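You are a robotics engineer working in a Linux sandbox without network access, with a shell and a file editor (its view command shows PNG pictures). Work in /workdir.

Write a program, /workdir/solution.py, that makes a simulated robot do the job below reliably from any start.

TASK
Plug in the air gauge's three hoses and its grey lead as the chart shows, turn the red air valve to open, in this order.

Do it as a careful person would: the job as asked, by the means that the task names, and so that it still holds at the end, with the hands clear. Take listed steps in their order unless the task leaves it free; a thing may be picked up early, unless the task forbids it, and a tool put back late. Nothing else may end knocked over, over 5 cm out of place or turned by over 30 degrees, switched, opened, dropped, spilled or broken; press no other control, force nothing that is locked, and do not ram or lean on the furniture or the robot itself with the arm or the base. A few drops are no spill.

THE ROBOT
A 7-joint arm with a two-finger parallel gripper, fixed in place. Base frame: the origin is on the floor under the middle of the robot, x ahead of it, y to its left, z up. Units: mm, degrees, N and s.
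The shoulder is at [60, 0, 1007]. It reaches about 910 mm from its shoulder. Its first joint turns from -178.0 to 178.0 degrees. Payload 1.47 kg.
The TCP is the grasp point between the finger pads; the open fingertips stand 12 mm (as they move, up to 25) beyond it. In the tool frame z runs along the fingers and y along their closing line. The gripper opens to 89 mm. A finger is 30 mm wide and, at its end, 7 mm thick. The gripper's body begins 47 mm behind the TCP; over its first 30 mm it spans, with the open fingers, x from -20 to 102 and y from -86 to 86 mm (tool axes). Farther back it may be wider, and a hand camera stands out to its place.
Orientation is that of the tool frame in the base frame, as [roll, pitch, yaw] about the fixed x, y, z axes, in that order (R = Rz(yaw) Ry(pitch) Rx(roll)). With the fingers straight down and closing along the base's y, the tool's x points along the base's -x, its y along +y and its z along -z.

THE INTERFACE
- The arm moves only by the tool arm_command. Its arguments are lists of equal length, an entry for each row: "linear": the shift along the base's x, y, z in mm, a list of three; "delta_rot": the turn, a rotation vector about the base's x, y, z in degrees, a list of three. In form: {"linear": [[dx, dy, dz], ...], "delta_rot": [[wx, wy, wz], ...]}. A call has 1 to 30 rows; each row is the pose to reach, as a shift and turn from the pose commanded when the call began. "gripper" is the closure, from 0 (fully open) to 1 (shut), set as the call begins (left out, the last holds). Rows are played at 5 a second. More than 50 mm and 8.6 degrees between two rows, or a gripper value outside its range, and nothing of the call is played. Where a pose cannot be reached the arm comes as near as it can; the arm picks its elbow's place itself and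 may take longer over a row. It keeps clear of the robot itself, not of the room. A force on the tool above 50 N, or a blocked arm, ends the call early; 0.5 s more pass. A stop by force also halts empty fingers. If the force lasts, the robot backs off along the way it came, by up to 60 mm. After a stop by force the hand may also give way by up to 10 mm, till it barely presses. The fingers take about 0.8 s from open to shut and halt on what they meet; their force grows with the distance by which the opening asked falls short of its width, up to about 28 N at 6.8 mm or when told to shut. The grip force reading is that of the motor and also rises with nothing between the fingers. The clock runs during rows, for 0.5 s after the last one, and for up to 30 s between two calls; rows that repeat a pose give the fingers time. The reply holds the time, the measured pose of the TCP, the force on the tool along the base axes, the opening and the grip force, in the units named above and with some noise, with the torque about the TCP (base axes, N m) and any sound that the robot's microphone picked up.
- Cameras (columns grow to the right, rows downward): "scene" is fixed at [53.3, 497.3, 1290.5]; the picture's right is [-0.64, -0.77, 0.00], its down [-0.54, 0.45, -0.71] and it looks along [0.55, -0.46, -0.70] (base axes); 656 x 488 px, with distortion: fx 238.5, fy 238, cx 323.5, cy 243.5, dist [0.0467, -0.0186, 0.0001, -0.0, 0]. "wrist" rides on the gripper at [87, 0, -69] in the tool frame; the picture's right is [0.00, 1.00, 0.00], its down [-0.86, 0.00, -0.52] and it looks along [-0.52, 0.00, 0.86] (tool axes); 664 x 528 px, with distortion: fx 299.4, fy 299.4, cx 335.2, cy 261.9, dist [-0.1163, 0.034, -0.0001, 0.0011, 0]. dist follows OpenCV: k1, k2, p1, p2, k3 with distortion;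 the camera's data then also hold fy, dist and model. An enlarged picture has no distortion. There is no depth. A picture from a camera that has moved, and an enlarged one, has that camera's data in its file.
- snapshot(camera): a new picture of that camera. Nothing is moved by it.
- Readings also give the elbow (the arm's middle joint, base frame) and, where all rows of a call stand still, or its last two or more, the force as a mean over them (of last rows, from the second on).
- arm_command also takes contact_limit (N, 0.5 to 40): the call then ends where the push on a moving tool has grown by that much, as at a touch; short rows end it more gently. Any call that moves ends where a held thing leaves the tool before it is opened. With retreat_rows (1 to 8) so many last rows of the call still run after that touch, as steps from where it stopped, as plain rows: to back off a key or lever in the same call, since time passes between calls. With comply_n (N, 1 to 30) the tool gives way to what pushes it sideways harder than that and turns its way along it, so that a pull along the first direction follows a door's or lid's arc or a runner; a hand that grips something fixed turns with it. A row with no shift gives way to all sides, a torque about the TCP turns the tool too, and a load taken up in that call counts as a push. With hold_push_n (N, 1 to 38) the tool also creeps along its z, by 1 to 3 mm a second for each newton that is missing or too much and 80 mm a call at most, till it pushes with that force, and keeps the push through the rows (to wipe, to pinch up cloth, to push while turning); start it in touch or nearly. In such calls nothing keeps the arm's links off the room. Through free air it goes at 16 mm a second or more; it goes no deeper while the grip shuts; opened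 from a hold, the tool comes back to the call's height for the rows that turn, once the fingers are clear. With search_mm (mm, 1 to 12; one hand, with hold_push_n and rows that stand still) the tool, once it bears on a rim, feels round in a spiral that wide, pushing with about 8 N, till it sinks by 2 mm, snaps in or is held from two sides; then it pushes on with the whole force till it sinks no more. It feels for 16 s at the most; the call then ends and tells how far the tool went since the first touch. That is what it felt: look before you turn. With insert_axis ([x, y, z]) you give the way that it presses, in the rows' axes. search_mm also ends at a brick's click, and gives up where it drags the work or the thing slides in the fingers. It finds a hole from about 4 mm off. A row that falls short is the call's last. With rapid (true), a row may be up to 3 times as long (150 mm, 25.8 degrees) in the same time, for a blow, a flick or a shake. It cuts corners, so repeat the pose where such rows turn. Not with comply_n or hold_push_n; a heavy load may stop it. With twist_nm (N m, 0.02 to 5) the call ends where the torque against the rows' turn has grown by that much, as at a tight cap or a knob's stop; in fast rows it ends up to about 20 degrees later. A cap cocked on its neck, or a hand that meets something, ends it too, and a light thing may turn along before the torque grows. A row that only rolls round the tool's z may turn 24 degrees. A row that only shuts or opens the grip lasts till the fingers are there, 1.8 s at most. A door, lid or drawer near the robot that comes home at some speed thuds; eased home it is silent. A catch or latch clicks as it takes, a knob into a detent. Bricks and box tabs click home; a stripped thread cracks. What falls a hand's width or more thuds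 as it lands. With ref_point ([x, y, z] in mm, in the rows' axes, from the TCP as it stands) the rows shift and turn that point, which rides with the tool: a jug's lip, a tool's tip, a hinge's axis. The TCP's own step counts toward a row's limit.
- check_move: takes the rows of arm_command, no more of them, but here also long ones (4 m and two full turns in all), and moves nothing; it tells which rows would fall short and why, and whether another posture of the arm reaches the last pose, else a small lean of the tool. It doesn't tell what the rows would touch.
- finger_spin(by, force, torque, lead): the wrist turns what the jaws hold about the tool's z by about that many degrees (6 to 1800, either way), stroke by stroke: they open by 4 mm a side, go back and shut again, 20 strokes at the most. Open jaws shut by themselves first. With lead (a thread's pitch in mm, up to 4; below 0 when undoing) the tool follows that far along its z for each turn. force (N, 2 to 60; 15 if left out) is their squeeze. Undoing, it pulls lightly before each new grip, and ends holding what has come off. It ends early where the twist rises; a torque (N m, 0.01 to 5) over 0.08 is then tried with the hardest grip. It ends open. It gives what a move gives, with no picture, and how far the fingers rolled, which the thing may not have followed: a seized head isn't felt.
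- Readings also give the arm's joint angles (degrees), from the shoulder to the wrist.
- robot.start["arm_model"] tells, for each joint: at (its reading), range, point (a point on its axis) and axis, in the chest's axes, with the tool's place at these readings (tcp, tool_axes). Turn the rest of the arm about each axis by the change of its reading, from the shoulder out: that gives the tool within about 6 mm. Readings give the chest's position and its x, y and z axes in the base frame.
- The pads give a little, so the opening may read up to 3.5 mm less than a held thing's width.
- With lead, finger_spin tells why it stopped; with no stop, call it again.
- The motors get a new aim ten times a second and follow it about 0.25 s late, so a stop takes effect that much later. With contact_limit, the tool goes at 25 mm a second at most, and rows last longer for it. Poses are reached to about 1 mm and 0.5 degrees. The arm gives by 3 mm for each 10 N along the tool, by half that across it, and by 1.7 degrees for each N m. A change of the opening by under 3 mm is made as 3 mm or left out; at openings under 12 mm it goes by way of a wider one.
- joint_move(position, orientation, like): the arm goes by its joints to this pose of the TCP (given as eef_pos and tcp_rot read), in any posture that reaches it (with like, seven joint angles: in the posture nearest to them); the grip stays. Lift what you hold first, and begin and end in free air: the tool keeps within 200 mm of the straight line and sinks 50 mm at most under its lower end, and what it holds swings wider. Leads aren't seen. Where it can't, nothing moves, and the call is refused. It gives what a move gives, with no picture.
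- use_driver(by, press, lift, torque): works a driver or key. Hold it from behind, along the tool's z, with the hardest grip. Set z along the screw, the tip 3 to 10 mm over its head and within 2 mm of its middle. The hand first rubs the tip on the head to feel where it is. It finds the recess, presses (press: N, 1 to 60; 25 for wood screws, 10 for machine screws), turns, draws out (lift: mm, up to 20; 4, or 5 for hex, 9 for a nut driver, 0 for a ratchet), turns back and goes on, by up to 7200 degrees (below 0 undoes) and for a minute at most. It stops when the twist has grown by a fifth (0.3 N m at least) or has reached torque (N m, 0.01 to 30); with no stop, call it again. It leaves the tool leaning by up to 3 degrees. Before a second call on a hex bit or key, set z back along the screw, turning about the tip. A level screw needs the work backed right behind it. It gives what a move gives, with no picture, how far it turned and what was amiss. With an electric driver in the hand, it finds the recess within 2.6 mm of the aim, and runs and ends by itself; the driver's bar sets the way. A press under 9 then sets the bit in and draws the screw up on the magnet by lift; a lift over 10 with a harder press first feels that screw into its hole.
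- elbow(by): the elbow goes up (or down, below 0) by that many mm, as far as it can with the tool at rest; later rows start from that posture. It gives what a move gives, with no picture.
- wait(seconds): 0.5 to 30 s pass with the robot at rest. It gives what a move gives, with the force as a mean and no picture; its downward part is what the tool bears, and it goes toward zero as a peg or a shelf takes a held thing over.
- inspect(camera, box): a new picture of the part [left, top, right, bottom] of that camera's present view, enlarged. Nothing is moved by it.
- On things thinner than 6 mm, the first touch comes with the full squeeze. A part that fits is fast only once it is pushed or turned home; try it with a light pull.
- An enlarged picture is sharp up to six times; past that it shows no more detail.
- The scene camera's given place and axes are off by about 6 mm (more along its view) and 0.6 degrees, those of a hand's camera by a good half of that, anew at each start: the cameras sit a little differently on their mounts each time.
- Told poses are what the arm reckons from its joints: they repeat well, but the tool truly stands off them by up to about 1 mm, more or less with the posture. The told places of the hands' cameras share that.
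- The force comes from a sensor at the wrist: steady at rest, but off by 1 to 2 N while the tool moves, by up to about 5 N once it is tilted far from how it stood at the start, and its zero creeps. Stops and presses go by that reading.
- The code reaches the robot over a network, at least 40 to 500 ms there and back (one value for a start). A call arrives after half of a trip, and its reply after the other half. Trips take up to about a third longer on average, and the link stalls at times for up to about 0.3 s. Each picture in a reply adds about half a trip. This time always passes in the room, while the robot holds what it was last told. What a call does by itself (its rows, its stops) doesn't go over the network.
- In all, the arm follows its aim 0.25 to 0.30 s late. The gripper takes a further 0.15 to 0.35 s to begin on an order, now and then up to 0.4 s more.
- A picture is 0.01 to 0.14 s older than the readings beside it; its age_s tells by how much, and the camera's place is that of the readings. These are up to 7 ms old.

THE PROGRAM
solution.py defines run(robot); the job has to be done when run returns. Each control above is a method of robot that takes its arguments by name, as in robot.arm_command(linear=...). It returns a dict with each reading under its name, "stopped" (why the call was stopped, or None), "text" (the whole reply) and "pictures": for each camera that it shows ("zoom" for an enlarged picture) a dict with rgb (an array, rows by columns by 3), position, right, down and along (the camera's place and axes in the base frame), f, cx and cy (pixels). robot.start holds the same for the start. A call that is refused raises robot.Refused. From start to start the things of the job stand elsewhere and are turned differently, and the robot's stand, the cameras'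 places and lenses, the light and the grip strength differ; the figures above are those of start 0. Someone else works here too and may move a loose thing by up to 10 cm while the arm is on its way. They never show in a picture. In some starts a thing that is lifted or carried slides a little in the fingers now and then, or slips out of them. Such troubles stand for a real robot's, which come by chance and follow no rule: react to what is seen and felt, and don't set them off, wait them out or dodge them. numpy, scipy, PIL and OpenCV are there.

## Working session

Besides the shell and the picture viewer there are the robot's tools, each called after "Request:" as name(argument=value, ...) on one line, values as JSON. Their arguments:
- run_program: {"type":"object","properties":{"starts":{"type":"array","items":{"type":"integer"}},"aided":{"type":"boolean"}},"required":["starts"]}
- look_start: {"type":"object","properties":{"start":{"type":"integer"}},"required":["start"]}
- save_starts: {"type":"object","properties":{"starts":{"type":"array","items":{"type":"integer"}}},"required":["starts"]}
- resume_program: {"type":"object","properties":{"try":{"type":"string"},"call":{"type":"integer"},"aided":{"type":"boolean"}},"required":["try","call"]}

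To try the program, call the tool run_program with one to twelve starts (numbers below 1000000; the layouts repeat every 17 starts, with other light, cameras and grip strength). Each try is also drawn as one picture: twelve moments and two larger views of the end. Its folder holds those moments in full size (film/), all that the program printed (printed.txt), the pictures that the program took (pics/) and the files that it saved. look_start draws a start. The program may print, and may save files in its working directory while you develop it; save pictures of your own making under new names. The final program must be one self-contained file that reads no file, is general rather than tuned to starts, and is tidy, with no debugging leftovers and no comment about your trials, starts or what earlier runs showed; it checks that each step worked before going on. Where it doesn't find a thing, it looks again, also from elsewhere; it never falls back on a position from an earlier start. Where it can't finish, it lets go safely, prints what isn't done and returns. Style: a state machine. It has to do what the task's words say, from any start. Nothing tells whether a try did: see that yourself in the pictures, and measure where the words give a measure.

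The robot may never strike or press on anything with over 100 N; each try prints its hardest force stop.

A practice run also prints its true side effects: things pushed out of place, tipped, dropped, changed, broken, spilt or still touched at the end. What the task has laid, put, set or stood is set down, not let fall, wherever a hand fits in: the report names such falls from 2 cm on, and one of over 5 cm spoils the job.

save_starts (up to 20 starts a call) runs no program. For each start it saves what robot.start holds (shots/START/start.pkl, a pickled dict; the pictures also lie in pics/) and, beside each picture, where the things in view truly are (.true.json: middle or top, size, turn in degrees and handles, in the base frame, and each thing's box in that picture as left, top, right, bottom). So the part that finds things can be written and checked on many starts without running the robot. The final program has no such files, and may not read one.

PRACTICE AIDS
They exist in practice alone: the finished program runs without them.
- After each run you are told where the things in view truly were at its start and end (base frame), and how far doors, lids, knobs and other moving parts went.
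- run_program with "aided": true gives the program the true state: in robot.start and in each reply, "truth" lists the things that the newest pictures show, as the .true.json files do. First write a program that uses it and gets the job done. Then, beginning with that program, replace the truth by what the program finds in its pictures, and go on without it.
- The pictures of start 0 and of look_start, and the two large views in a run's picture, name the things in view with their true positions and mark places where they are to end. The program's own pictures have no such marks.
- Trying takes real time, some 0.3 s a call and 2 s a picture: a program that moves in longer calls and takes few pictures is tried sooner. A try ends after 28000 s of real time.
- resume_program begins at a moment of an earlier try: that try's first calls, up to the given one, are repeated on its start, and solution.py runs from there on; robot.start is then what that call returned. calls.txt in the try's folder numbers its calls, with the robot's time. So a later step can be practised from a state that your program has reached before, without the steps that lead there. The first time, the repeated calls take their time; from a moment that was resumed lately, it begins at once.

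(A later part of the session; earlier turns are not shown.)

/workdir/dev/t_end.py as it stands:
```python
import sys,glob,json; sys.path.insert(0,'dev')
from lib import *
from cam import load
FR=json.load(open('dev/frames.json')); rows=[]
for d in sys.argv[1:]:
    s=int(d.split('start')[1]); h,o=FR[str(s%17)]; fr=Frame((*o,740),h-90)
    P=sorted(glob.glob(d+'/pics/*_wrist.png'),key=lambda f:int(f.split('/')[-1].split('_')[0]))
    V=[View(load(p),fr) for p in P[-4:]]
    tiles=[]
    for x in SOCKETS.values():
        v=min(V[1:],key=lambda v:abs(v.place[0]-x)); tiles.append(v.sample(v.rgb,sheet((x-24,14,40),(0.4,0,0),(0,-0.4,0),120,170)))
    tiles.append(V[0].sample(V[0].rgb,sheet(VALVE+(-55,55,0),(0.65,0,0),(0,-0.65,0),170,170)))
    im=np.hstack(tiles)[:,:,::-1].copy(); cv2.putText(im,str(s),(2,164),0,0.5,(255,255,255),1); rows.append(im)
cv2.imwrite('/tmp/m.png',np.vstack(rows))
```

View /tmp/m.png

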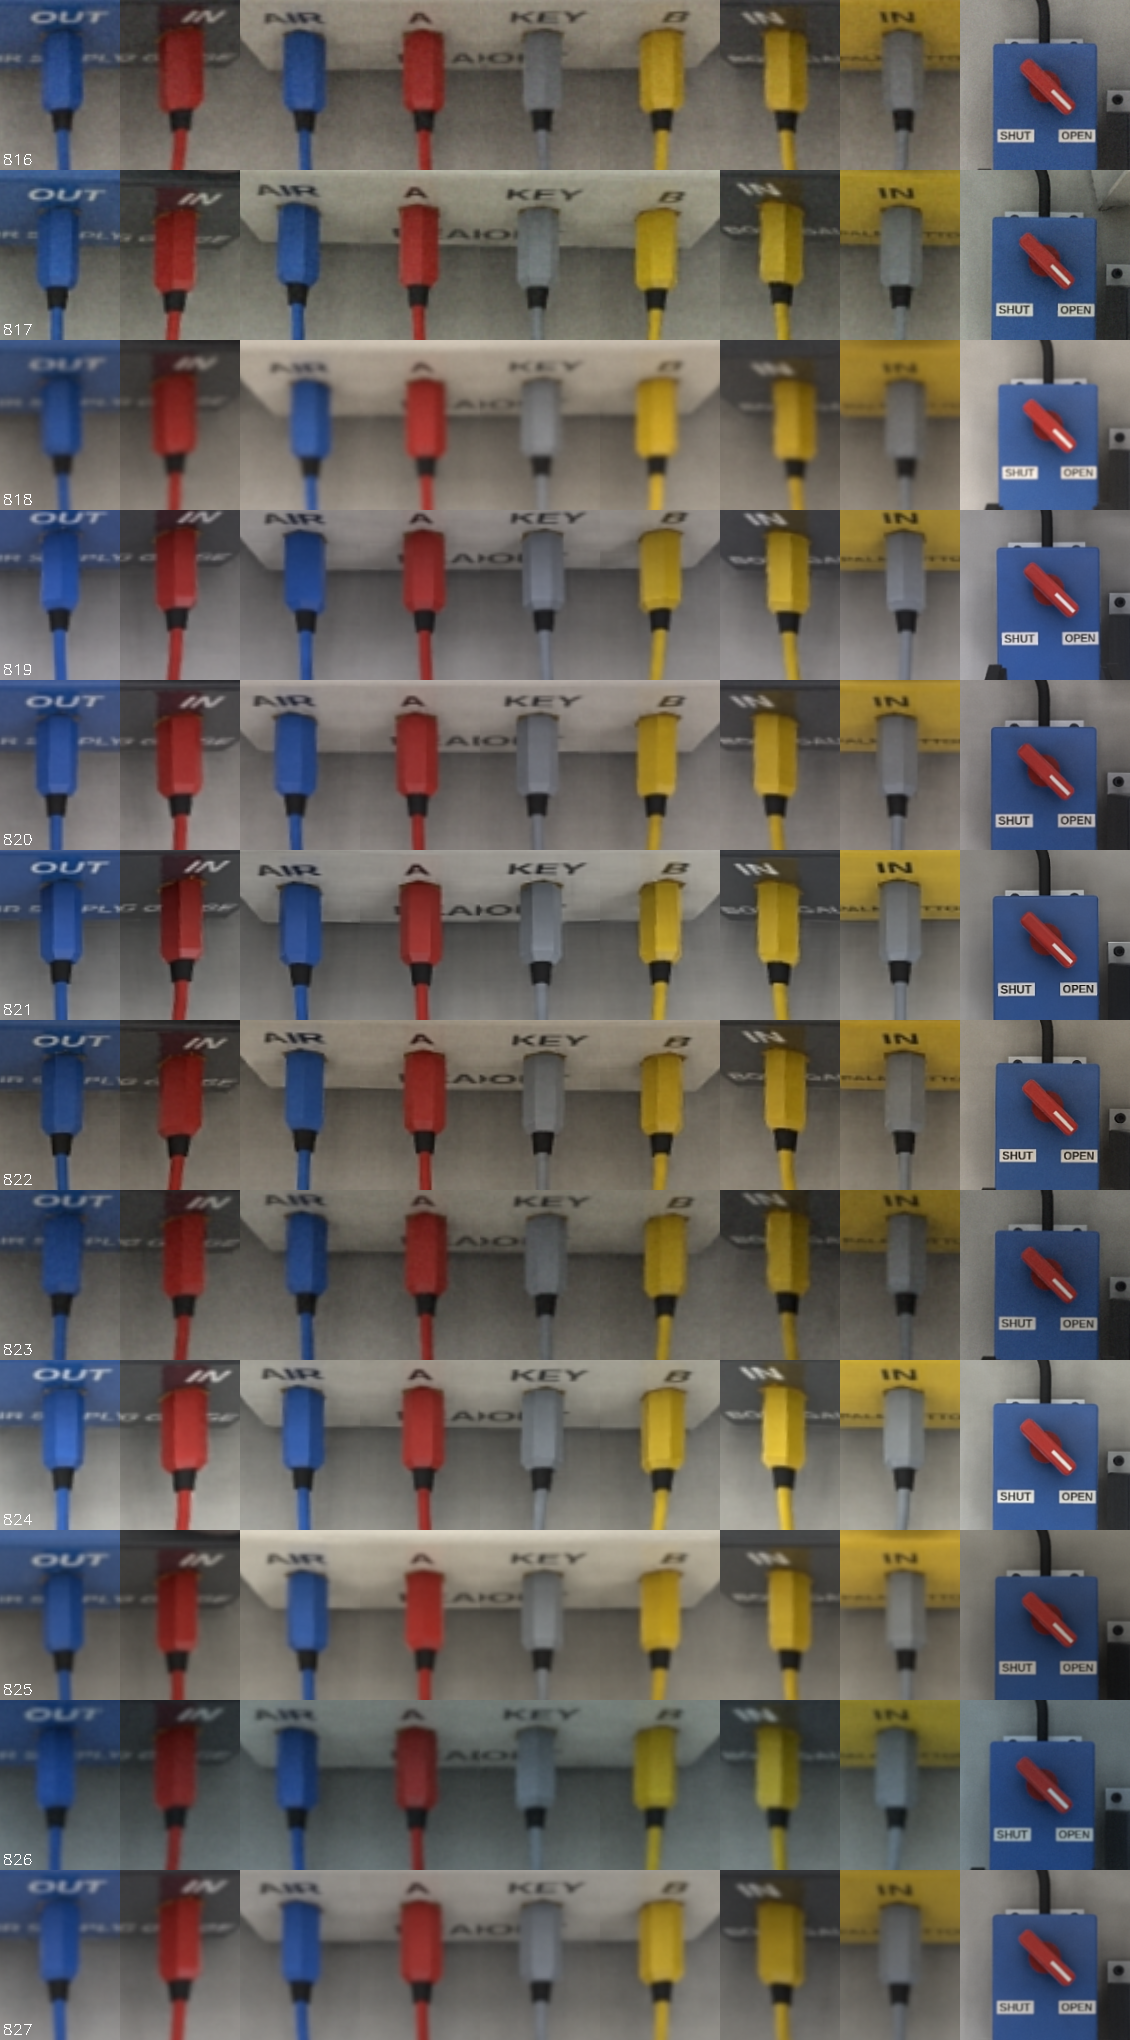

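View /workdir/runs/047_start824/film.png

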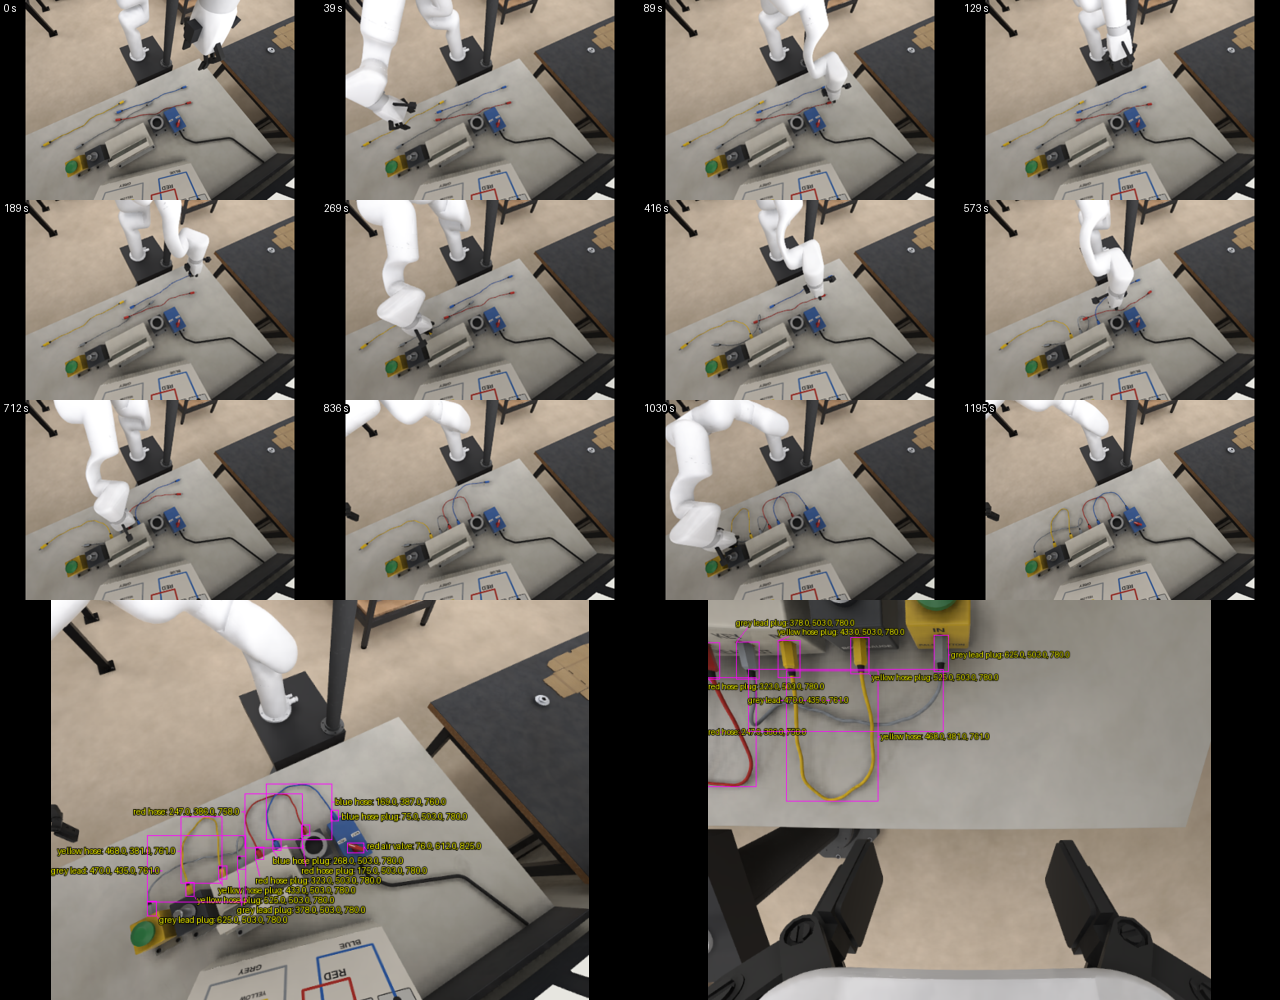

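View /workdir/runs/047_start827/film.png

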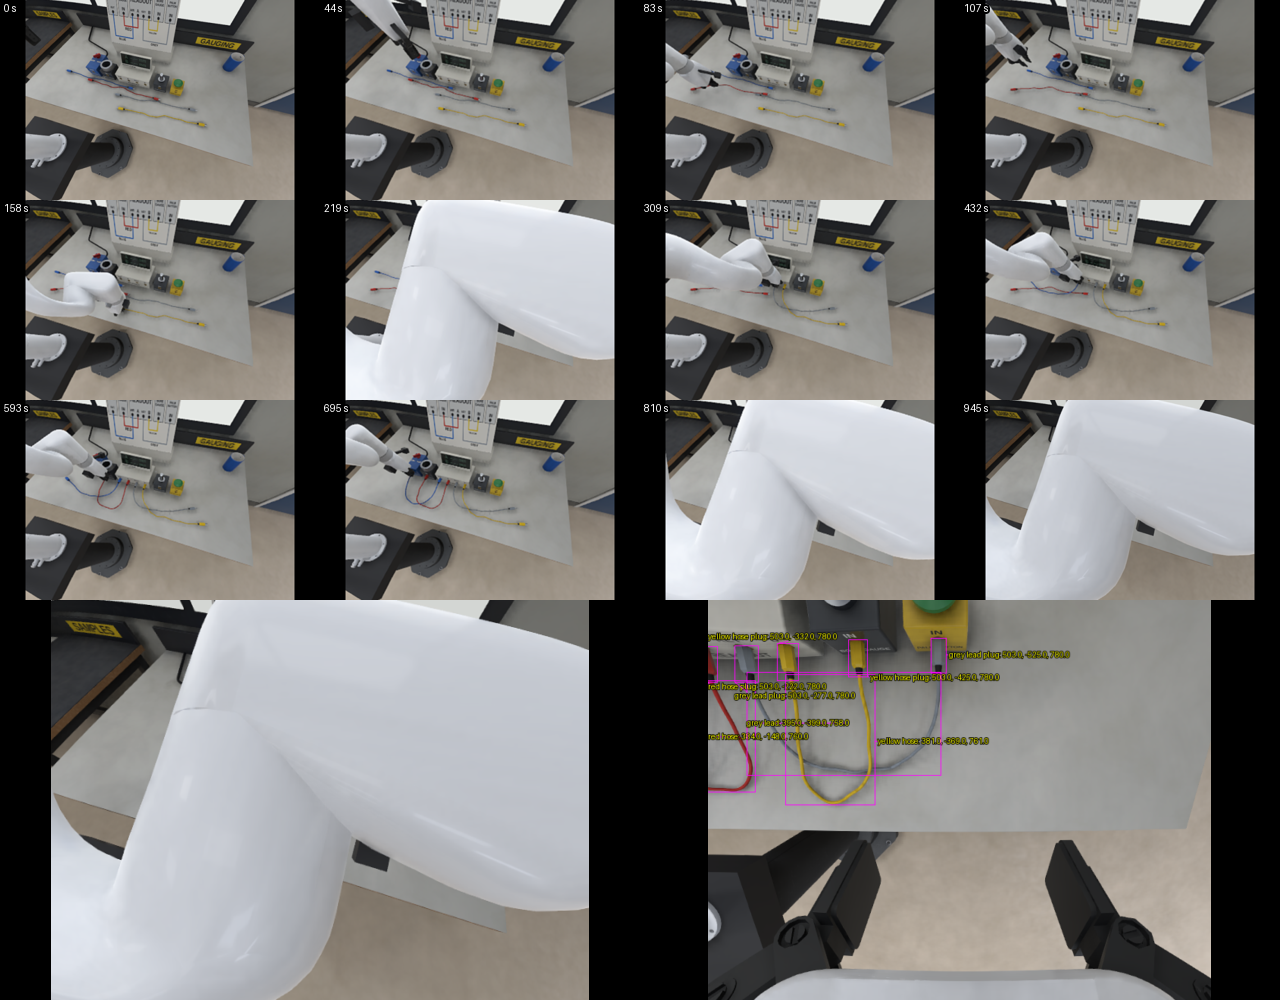

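Request:
run_program(starts=[828,829,830,831,832,833,834,835])

```text
start 828: the program ran to its end; ended at 917 s after 616 calls; force stops 0; side effects: none; picture: runs/048_start828/film.png
truly, at the start (base frame, mm): blue hose middle [253.0, 416.0, 746.0]; blue hose plug middle [21.0, 446.0, 747.0], turned 88.0 degrees; blue hose plug middle [479.0, 357.0, 747.0], turned 76.0 degrees; red hose middle [110.0, 476.0, 743.0]; red hose plug middle [-123.0, 501.0, 747.0], turned 84.0 degrees; red hose plug middle [343.0, 450.0, 747.0], turned 84.0 degrees; yellow hose middle [589.0, 353.0, 743.0]; yellow hose plug middle [358.0, 318.0, 747.0], turned 99.0 degrees; yellow hose plug middle [821.0, 388.0, 747.0], turned 99.0 degrees; grey lead middle [408.0, 407.0, 743.0]; grey lead plug middle [177.0, 414.0, 747.0], turned 80.0 degrees; grey lead plug middle [640.0, 399.0, 747.0], turned 80.0 degrees; red air valve middle [74.0, 612.0, 825.0], turned to 0.0 degrees (shut 0.0, open 90.0)
truly, at the end (base frame, mm): blue hose middle [167.0, 387.0, 760.0]; blue hose plug middle [75.0, 503.0, 780.0], turned 0.0 degrees; blue hose plug middle [268.0, 503.0, 780.0], turned -180.0 degrees; red hose middle [245.0, 386.0, 759.0]; red hose plug middle [175.0, 503.0, 780.0], turned 0.0 degrees; red hose plug middle [323.0, 503.0, 780.0], turned -180.0 degrees; yellow hose middle [469.0, 380.0, 760.0]; yellow hose plug middle [433.0, 502.0, 780.0], turned 0.0 degrees; yellow hose plug middle [525.0, 503.0, 780.0], turned -180.0 degrees; grey lead middle [500.0, 395.0, 759.0]; grey lead plug middle [378.0, 503.0, 780.0], turned 0.0 degrees; grey lead plug middle [625.0, 503.0, 780.0], turned -180.0 degrees; red air valve middle [76.0, 612.0, 825.0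], turned to 90.0 degrees (shut 0.0, open 90.0)
truly, parts that move: red air valve turns from 0 (shut) to 90 (open) degrees: 0 at the start, 0 to 90 on the way, 90 at the end
all is plugged in and the air is on

start 829: the program ran to its end; ended at 975 s after 573 calls; force stops 0; side effects: none; picture: runs/048_start829/film.png
truly, at the start (base frame, mm): blue hose middle [86.0, 450.0, 743.0]; blue hose plug middle [-148.0, 469.0, 747.0], turned 85.0 degrees; blue hose plug middle [319.0, 431.0, 747.0], turned 85.0 degrees; red hose middle [207.0, 527.0, 743.0]; red hose plug middle [-27.0, 528.0, 747.0], turned 90.0 degrees; red hose plug middle [440.0, 529.0, 747.0], turned 91.0 degrees; yellow hose middle [503.0, 497.0, 744.0]; yellow hose plug middle [277.0, 553.0, 748.0], turned 72.0 degrees; yellow hose plug middle [733.0, 451.0, 747.0], turned 79.0 degrees; grey lead middle [389.0, 402.0, 743.0]; grey lead plug middle [162.0, 346.0, 747.0], turned 104.0 degrees; grey lead plug middle [617.0, 458.0, 747.0], turned 104.0 degrees; red air valve middle [24.0, 662.0, 825.0], turned to 0.0 degrees (shut 0.0, open 90.0)
truly, at the end (base frame, mm): blue hose middle [119.0, 437.0, 760.0]; blue hose plug middle [25.0, 553.0, 780.0], turned 1.0 degrees; blue hose plug middle [218.0, 553.0, 780.0], turned -180.0 degrees; red hose middle [198.0, 435.0, 758.0]; red hose plug middle [125.0, 553.0, 780.0], turned 1.0 degrees; red hose plug middle [273.0, 553.0, 780.0], turned -180.0 degrees; yellow hose middle [408.0, 435.0, 760.0]; yellow hose plug middle [383.0, 553.0, 780.0], turned 0.0 degrees; yellow hose plug middle [475.0, 553.0, 780.0], turned -180.0 degrees; grey lead middle [449.0, 444.0, 758.0]; grey lead plug middle [328.0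, 553.0, 780.0], turned 0.0 degrees; grey lead plug middle [575.0, 553.0, 780.0], turned -180.0 degrees; red air valve middle [26.0, 662.0, 825.0], turned to 90.0 degrees (shut 0.0, open 90.0)
truly, parts that move: red air valve turns from 0 (shut) to 90 (open) degrees: 0 at the start, 0 to 90 on the way, 90 at the end
all is plugged in and the air is on

start 830: the program ran to its end; ended at 922 s after 586 calls; force stops 0; side effects: none; picture: runs/048_start830/film.png
truly, at the start (base frame, mm): blue hose middle [187.0, 395.0, 744.0]; blue hose plug middle [-46.0, 415.0, 747.0], turned 85.0 degrees; blue hose plug middle [416.0, 355.0, 748.0], turned 71.0 degrees; red hose middle [269.0, 436.0, 743.0]; red hose plug middle [35.0, 427.0, 747.0], turned 92.0 degrees; red hose plug middle [503.0, 445.0, 747.0], turned 92.0 degrees; yellow hose middle [462.0, 303.0, 743.0]; yellow hose plug middle [228.0, 288.0, 747.0], turned 94.0 degrees; yellow hose plug middle [695.0, 319.0, 747.0], turned 94.0 degrees; grey lead middle [440.0, 376.0, 743.0]; grey lead plug middle [207.0, 388.0, 747.0], turned 86.0 degrees; grey lead plug middle [674.0, 361.0, 747.0], turned 87.0 degrees; red air valve middle [74.0, 612.0, 825.0], turned to 0.0 degrees (shut 0.0, open 90.0); connection chart middle [324.0, 827.0, 918.0], turned -17.0 degrees
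truly, at the end (base frame, mm): blue hose middle [170.0, 386.0, 761.0]; blue hose plug middle [75.0, 503.0, 780.0], turned 1.0 degrees; blue hose plug middle [268.0, 503.0, 780.0], turned 180.0 degrees; red hose middle [247.0, 385.0, 759.0]; red hose plug middle [175.0, 503.0, 780.0], turned 0.0 degrees; red hose plug middle [323.0, 503.0, 780.0], turned 180.0 degrees; yellow hose middle [469.0, 381.0, 761.0]; yellow hose plug middle [433.0, 503.0, 780.0], turned 0.0 degrees; yellow hose plug middle [525.0, 503.0, 780.0], turned -180.0 degrees; grey lead middle [501.0, 394.0, 758.0]; grey lead plug middle [378.0, 503.0, 780.0], turned -1.0 degrees; grey lead plug middle [625.0, 503.0, 780.0], turned 179.0 degrees; red air valve middle [76.0, 612.0, 825.0], turned to 90.0 degrees (shut 0.0, open 90.0)
truly, parts that move: red air valve turns from 0 (shut) to 90 (open) degrees: 0 at the start, 0 to 90 on the way, 90 at the end
all is plugged in and the air is on

start 831: the program ran to its end; ended at 1144 s after 690 calls; force stops 0; side effects: none; picture: runs/048_start831/film.png
truly, at the start (base frame, mm): blue hose middle [263.0, 331.0, 743.0]; blue hose plug middle [30.0, 326.0, 747.0], turned 91.0 degrees; blue hose plug middle [497.0, 335.0, 747.0], turned 91.0 degrees; red hose middle [163.0, 433.0, 745.0]; red hose plug middle [-66.0, 386.0, 747.0], turned 99.0 degrees; red hose plug middle [387.0, 501.0, 748.0], turned 110.0 degrees; yellow hose middle [481.0, 455.0, 743.0]; yellow hose plug middle [256.0, 399.0, 747.0], turned 97.0 degrees; yellow hose plug middle [705.0, 512.0, 747.0], turned 97.0 degrees; grey lead middle [482.0, 441.0, 745.0]; grey lead plug middle [252.0, 482.0, 747.0], turned 83.0 degrees; grey lead plug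 middle [714.0, 424.0, 747.0], turned 96.0 degrees; red air valve middle [74.0, 612.0, 825.0], turned to 0.0 degrees (shut 0.0, open 90.0)
truly, at the end (base frame, mm): blue hose middle [167.0, 387.0, 761.0]; blue hose plug middle [75.0, 503.0, 780.0], turned -1.0 degrees; blue hose plug middle [268.0, 503.0, 780.0], turned -180.0 degrees; red hose middle [248.0, 385.0, 758.0]; red hose plug middle [175.0, 503.0, 780.0], turned 0.0 degrees; red hose plug middle [323.0, 503.0, 780.0], turned -180.0 degrees; yellow hose middle [463.0, 381.0, 759.0]; yellow hose plug middle [433.0, 503.0, 780.0], turned 0.0 degrees; yellow hose plug middle [525.0, 502.0, 780.0], turned 180.0 degrees; grey lead middle [502.0, 394.0, 762.0]; grey lead plug middle [378.0, 503.0, 780.0], turned 0.0 degrees; grey lead plug middle [625.0, 503.0, 780.0], turned 179.0 degrees; red air valve middle [76.0, 612.0, 825.0], turned to 90.0 degrees (shut 0.0, open 90.0)
truly, parts that move: red air valve turns from 0 (shut) to 90 (open) degrees: 0 at the start, 0 to 90 on the way, 90 at the end
all is plugged in and the air is on

start 832: the program ran to its end; ended at 955 s after 520 calls; force stops 0; side effects: none; picture: runs/048_start832/film.png
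truly, at the start (base frame, mm): blue hose middle [366.0, -139.0, 743.0]; blue hose plug middle [365.0, 95.0, 747.0], turned 0.0 degrees; blue hose plug middle [367.0, -373.0, 747.0], turned 0.0 degrees; red hose middle [452.0, -174.0, 743.0]; red hose plug middle [421.0, 58.0, 747.0], turned 8.0 degrees; red hose plug middle [483.0, -406.0, 747.0], turned 8.0 degrees; yellow hose middle [424.0, -471.0, 743.0]; yellow hose plug middle [433.0, -237.0, 747.0], turned -2.0 degrees; yellow hose plug middle [415.0, -705.0, 747.0], turned -2.0 degrees; grey lead middle [399.0, -338.0, 743.0]; grey lead plug middle [400.0, -104.0, 747.0], turned 0.0 degrees; grey lead plug middle [396.0, -572.0, 747.0], turned 0.0 degrees; red air valve middle [612.0, 26.0, 825.0], turned to 0.0 degrees (shut 0.0, open 90.0)
truly, at the end (base frame, mm): blue hose middle [387.0, -68.0, 761.0]; blue hose plug middle [503.0, 25.0, 780.0], turned -91.0 degrees; blue hose plug middle [503.0, -167.0, 780.0], turned 90.0 degrees; red hose middle [385.0, -149.0, 758.0]; red hose plug middle [503.0, -75.0, 780.0], turned -90.0 degrees; red hose plug middle [503.0, -222.0, 780.0], turned 90.0 degrees; yellow hose middle [381.0, -380.0, 759.0]; yellow hose plug middle [503.0, -332.0, 780.0], turned -90.0 degrees; yellow hose plug middle [503.0, -425.0, 780.0], turned 90.0 degrees; grey lead middle [394.0, -399.0, 765.0]; grey lead plug middle [503.0, -277.0, 780.0], turned -90.0 degrees; grey lead plug middle [503.0, -525.0, 780.0], turned 90.0 degrees; red air valve middle [612.0, 24.0, 825.0], turned to 90.0 degrees (shut 0.0, open 90.0)
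truly, parts that move: red air valve turns from 0 (shut) to 90 (open) degrees: 0 at the start, 0 to 90 on the way, 90 at the end
all is plugged in and the air is on

start 833: the program ran to its end; ended at 897 s after 533 calls; force stops 0; side effects: none; picture: runs/048_start833/film.png
truly, at the start (base frame, mm): blue hose middle [295.0, 239.0, 743.0]; blue hose plug middle [105.0, 375.0, 747.0], turned 54.0 degrees; blue hose plug middle [485.0, 102.0, 747.0], turned 54.0 degrees; red hose middle [492.0, 210.0, 743.0]; red hose plug middle [320.0, 369.0, 747.0], turned 47.0 degrees; red hose plug middle [663.0, 51.0, 747.0], turned 47.0 degrees; yellow hose middle [607.0, -53.0, 743.0]; yellow hose plug middle [431.0, 101.0, 747.0], turned 49.0 degrees; yellow hose plug middle [783.0, -207.0, 747.0], turned 49.0 degrees; grey lead middle [562.0, 106.0, 743.0]; grey lead plug middle [398.0, 273.0, 747.0], turned 44.0 degrees; grey lead plug middle [726.0, -61.0, 747.0], turned 44.0 degrees; red air valve middle [450.0, 486.0, 825.0], turned to 0.0 degrees (shut 0.0, open 90.0)
truly, at the end (base frame, mm): blue hose middle [357.0, 260.0, 760.0]; blue hose plug middle [373.0, 409.0, 780.0], turned -45.0 degrees; blue hose plug middle [509.0, 272.0, 780.0], turned 135.0 degrees; red hose middle [413.0, 203.0, 759.0]; red hose plug middle [444.0, 338.0, 780.0], turned -44.0 degrees; red hose plug middle [548.0, 234.0, 780.0], turned 135.0 degrees; yellow hose middle [565.0, 44.0, 762.0]; yellow hose plug middle [626.0, 156.0, 780.0], turned -45.0 degrees; yellow hose plug middle [692.0, 90.0, 780.0], turned 135.0 degrees; grey lead middle [597.0, 33.0, 759.0]; grey lead plug middle [587.0, 195.0, 780.0], turned -46.0 degrees; grey lead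 plug middle [762.0, 20.0, 780.0], turned 135.0 degrees; red air valve middle [451.0, 485.0, 825.0], turned to 90.0 degrees (shut 0.0, open 90.0)
truly, parts that move: red air valve turns from 0 (shut) to 90 (open) degrees: 0 at the start, 0 to 90 on the way, 90 at the end
take_aim: the plug has left the fingers
all is plugged in and the air is on

start 834: the program ran to its end; ended at 1079 s after 550 calls; force stops 0; side effects: none; picture: runs/048_start834/film.png
truly, at the start (base frame, mm): blue hose middle [370.0, -171.0, 743.0]; blue hose plug middle [359.0, 63.0, 747.0], turned 3.0 degrees; blue hose plug middle [381.0, -405.0, 747.0], turned 3.0 degrees; red hose middle [424.0, -129.0, 743.0]; red hose plug middle [397.0, 104.0, 747.0], turned 6.0 degrees; red hose plug middle [449.0, -362.0, 747.0], turned 6.0 degrees; yellow hose middle [319.0, -400.0, 743.0]; yellow hose plug middle [309.0, -166.0, 747.0], turned 2.0 degrees; yellow hose plug middle [329.0, -634.0, 747.0], turned 2.0 degrees; grey lead middle [443.0, -470.0, 745.0]; grey lead plug middle [460.0, -238.0, 748.0], turned -12.0 degrees; grey lead plug middle [446.0, -704.0, 747.0], turned 1.0 degrees; red air valve middle [612.0, 26.0, 825.0], turned to 0.0 degrees (shut 0.0, open 90.0)
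truly, at the end (base frame, mm): blue hose middle [387.0, -66.0, 762.0]; blue hose plug middle [503.0, 26.0, 780.0], turned -92.0 degrees; blue hose plug middle [503.0, -167.0, 780.0], turned 90.0 degrees; red hose middle [385.0, -148.0, 759.0]; red hose plug middle [503.0, -75.0, 780.0], turned -89.0 degrees; red hose plug middle [503.0, -222.0, 780.0], turned 90.0 degrees; yellow hose middle [381.0, -369.0, 760.0]; yellow hose plug middle [503.0, -332.0, 780.0], turned -90.0 degrees; yellow hose plug middle [503.0, -425.0, 780.0], turned 91.0 degrees; grey lead middle [395.0, -400.0, 759.0]; grey lead plug middle [503.0, -277.0, 780.0], turned -90.0 degrees; grey lead plug middle [503.0, -525.0, 780.0], turned 90.0 degrees; red air valve middle [612.0, 24.0, 825.0], turned to 90.0 degrees (shut 0.0, open 90.0)
truly, parts that move: red air valve turns from 0 (shut) to 90 (open) degrees: 0 at the start, 0 to 90 on the way, 90 at the end
all is plugged in and the air is on

start 835: the program ran to its end; ended at 928 s after 580 calls; force stops 0; side effects: none; picture: runs/048_start835/film.png
truly, at the start (base frame, mm): blue hose middle [359.0, -95.0, 743.0]; blue hose plug middle [364.0, 139.0, 747.0], turned -1.0 degrees; blue hose plug middle [355.0, -329.0, 747.0], turned -1.0 degrees; red hose middle [436.0, -99.0, 743.0]; red hose plug middle [445.0, 135.0, 747.0], turned -2.0 degrees; red hose plug middle [425.0, -333.0, 747.0], turned -2.0 degrees; yellow hose middle [304.0, -325.0, 743.0]; yellow hose plug middle [280.0, -92.0, 747.0], turned 6.0 degrees; yellow hose plug middle [327.0, -558.0, 747.0], turned 6.0 degrees; grey lead middle [376.0, -438.0, 743.0]; grey lead plug middle [391.0, -204.0, 747.0], turned -4.0 degrees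; grey lead plug middle [361.0, -671.0, 747.0], turned -4.0 degrees; red air valve middle [612.0, 26.0, 825.0], turned to 0.0 degrees (shut 0.0, open 90.0)
truly, at the end (base frame, mm): blue hose middle [387.0, -69.0, 760.0]; blue hose plug middle [503.0, 25.0, 780.0], turned -89.0 degrees; blue hose plug middle [503.0, -167.0, 780.0], turned 90.0 degrees; red hose middle [385.0, -148.0, 758.0]; red hose plug middle [503.0, -75.0, 780.0], turned -90.0 degrees; red hose plug middle [503.0, -222.0, 780.0], turned 90.0 degrees; yellow hose middle [381.0, -369.0, 760.0]; yellow hose plug middle [503.0, -332.0, 780.0], turned -90.0 degrees; yellow hose plug middle [503.0, -425.0, 780.0], turned 91.0 degrees; grey lead middle [395.0, -399.0, 758.0]; grey lead plug middle [503.0, -277.0, 780.0], turned -90.0 degrees; grey lead plug middle [503.0, -525.0, 780.0], turned 91.0 degrees; red air valve middle [612.0, 24.0, 825.0], turned to 90.0 degrees (shut 0.0, open 90.0)
truly, parts that move: red air valve turns from 0 (shut) to 90 (open) degrees: 0 at the start, 0 to 90 on the way, 90 at the end
all is plugged in and the air is on
```

```bash
cd /workdir; python3 dev/t_end.py runs/048*; cmp solution.py backup/final_047.py && cmp solution.py runs/048_start828/solution.py && echo "final file is the one that was run"; grep -n "open(\|pickle\|imwrite\|truth" solution.py; grep -n "^CARRY_HEIGHT\|CARRY_HEIGHT =" solution.py; cat runs/04[78]*/printed.txt | sort | uniq -c
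```

```text
final file is the one that was run
976:CARRY_HEIGHT = 55.0
     20 all is plugged in and the air is on
      1 pick: the hold is out of reach
      1 shift: the hold is out of reach
      6 take_aim: the plug has left the fingers
      1 take_aim: the plug sits badly in the fingers
```

View /tmp/m.png

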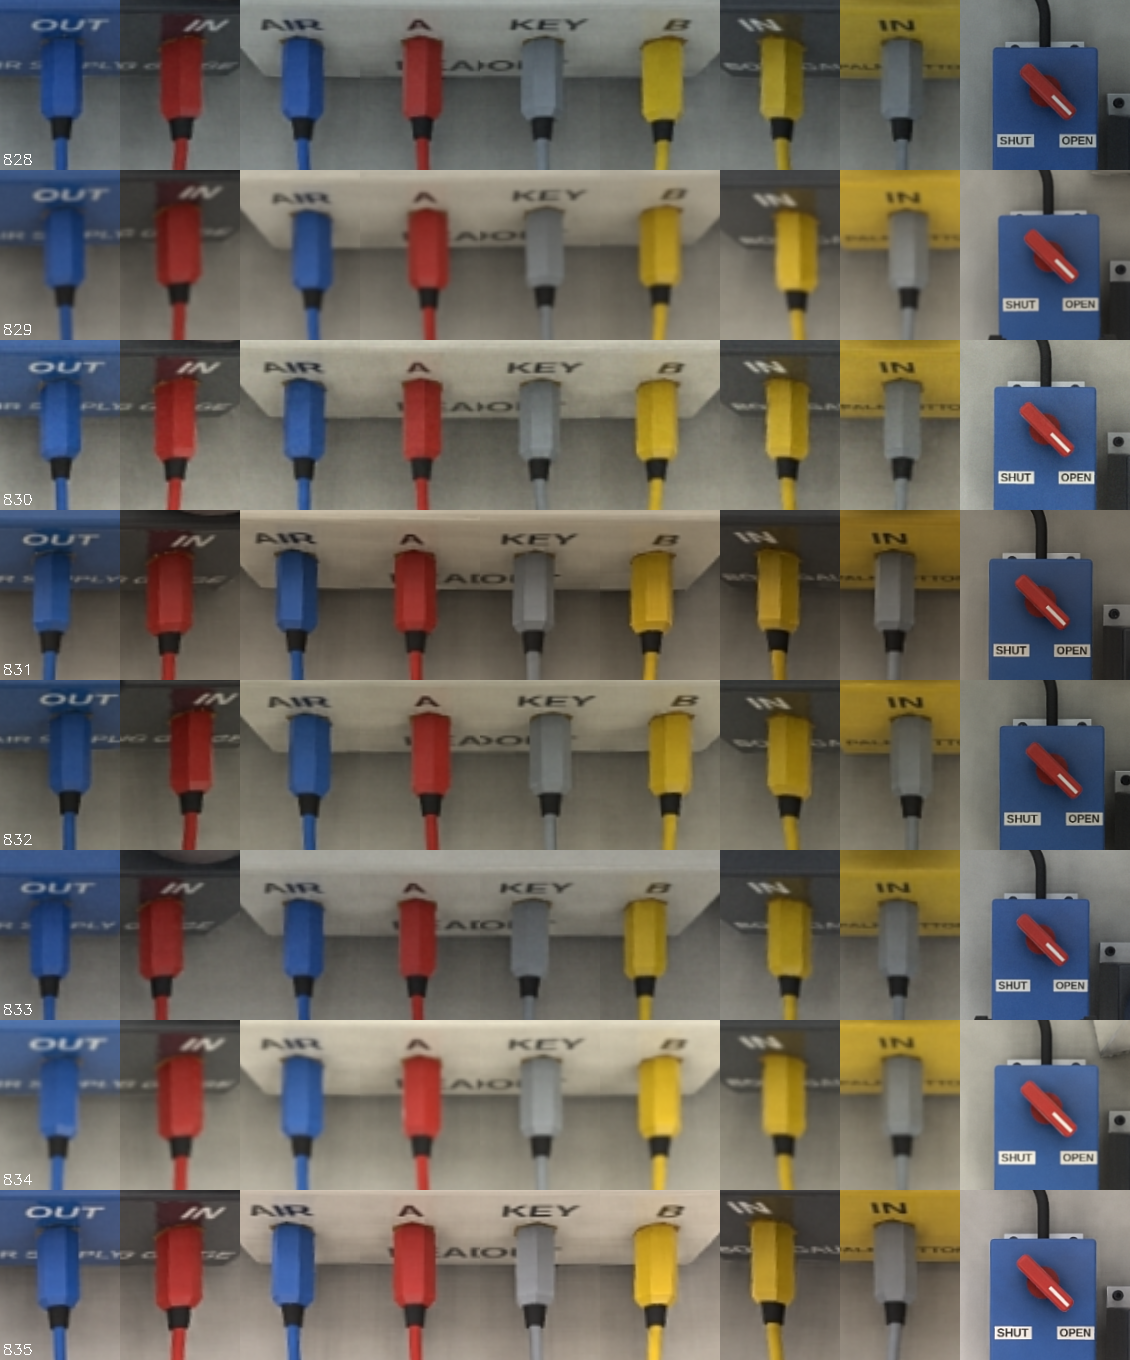

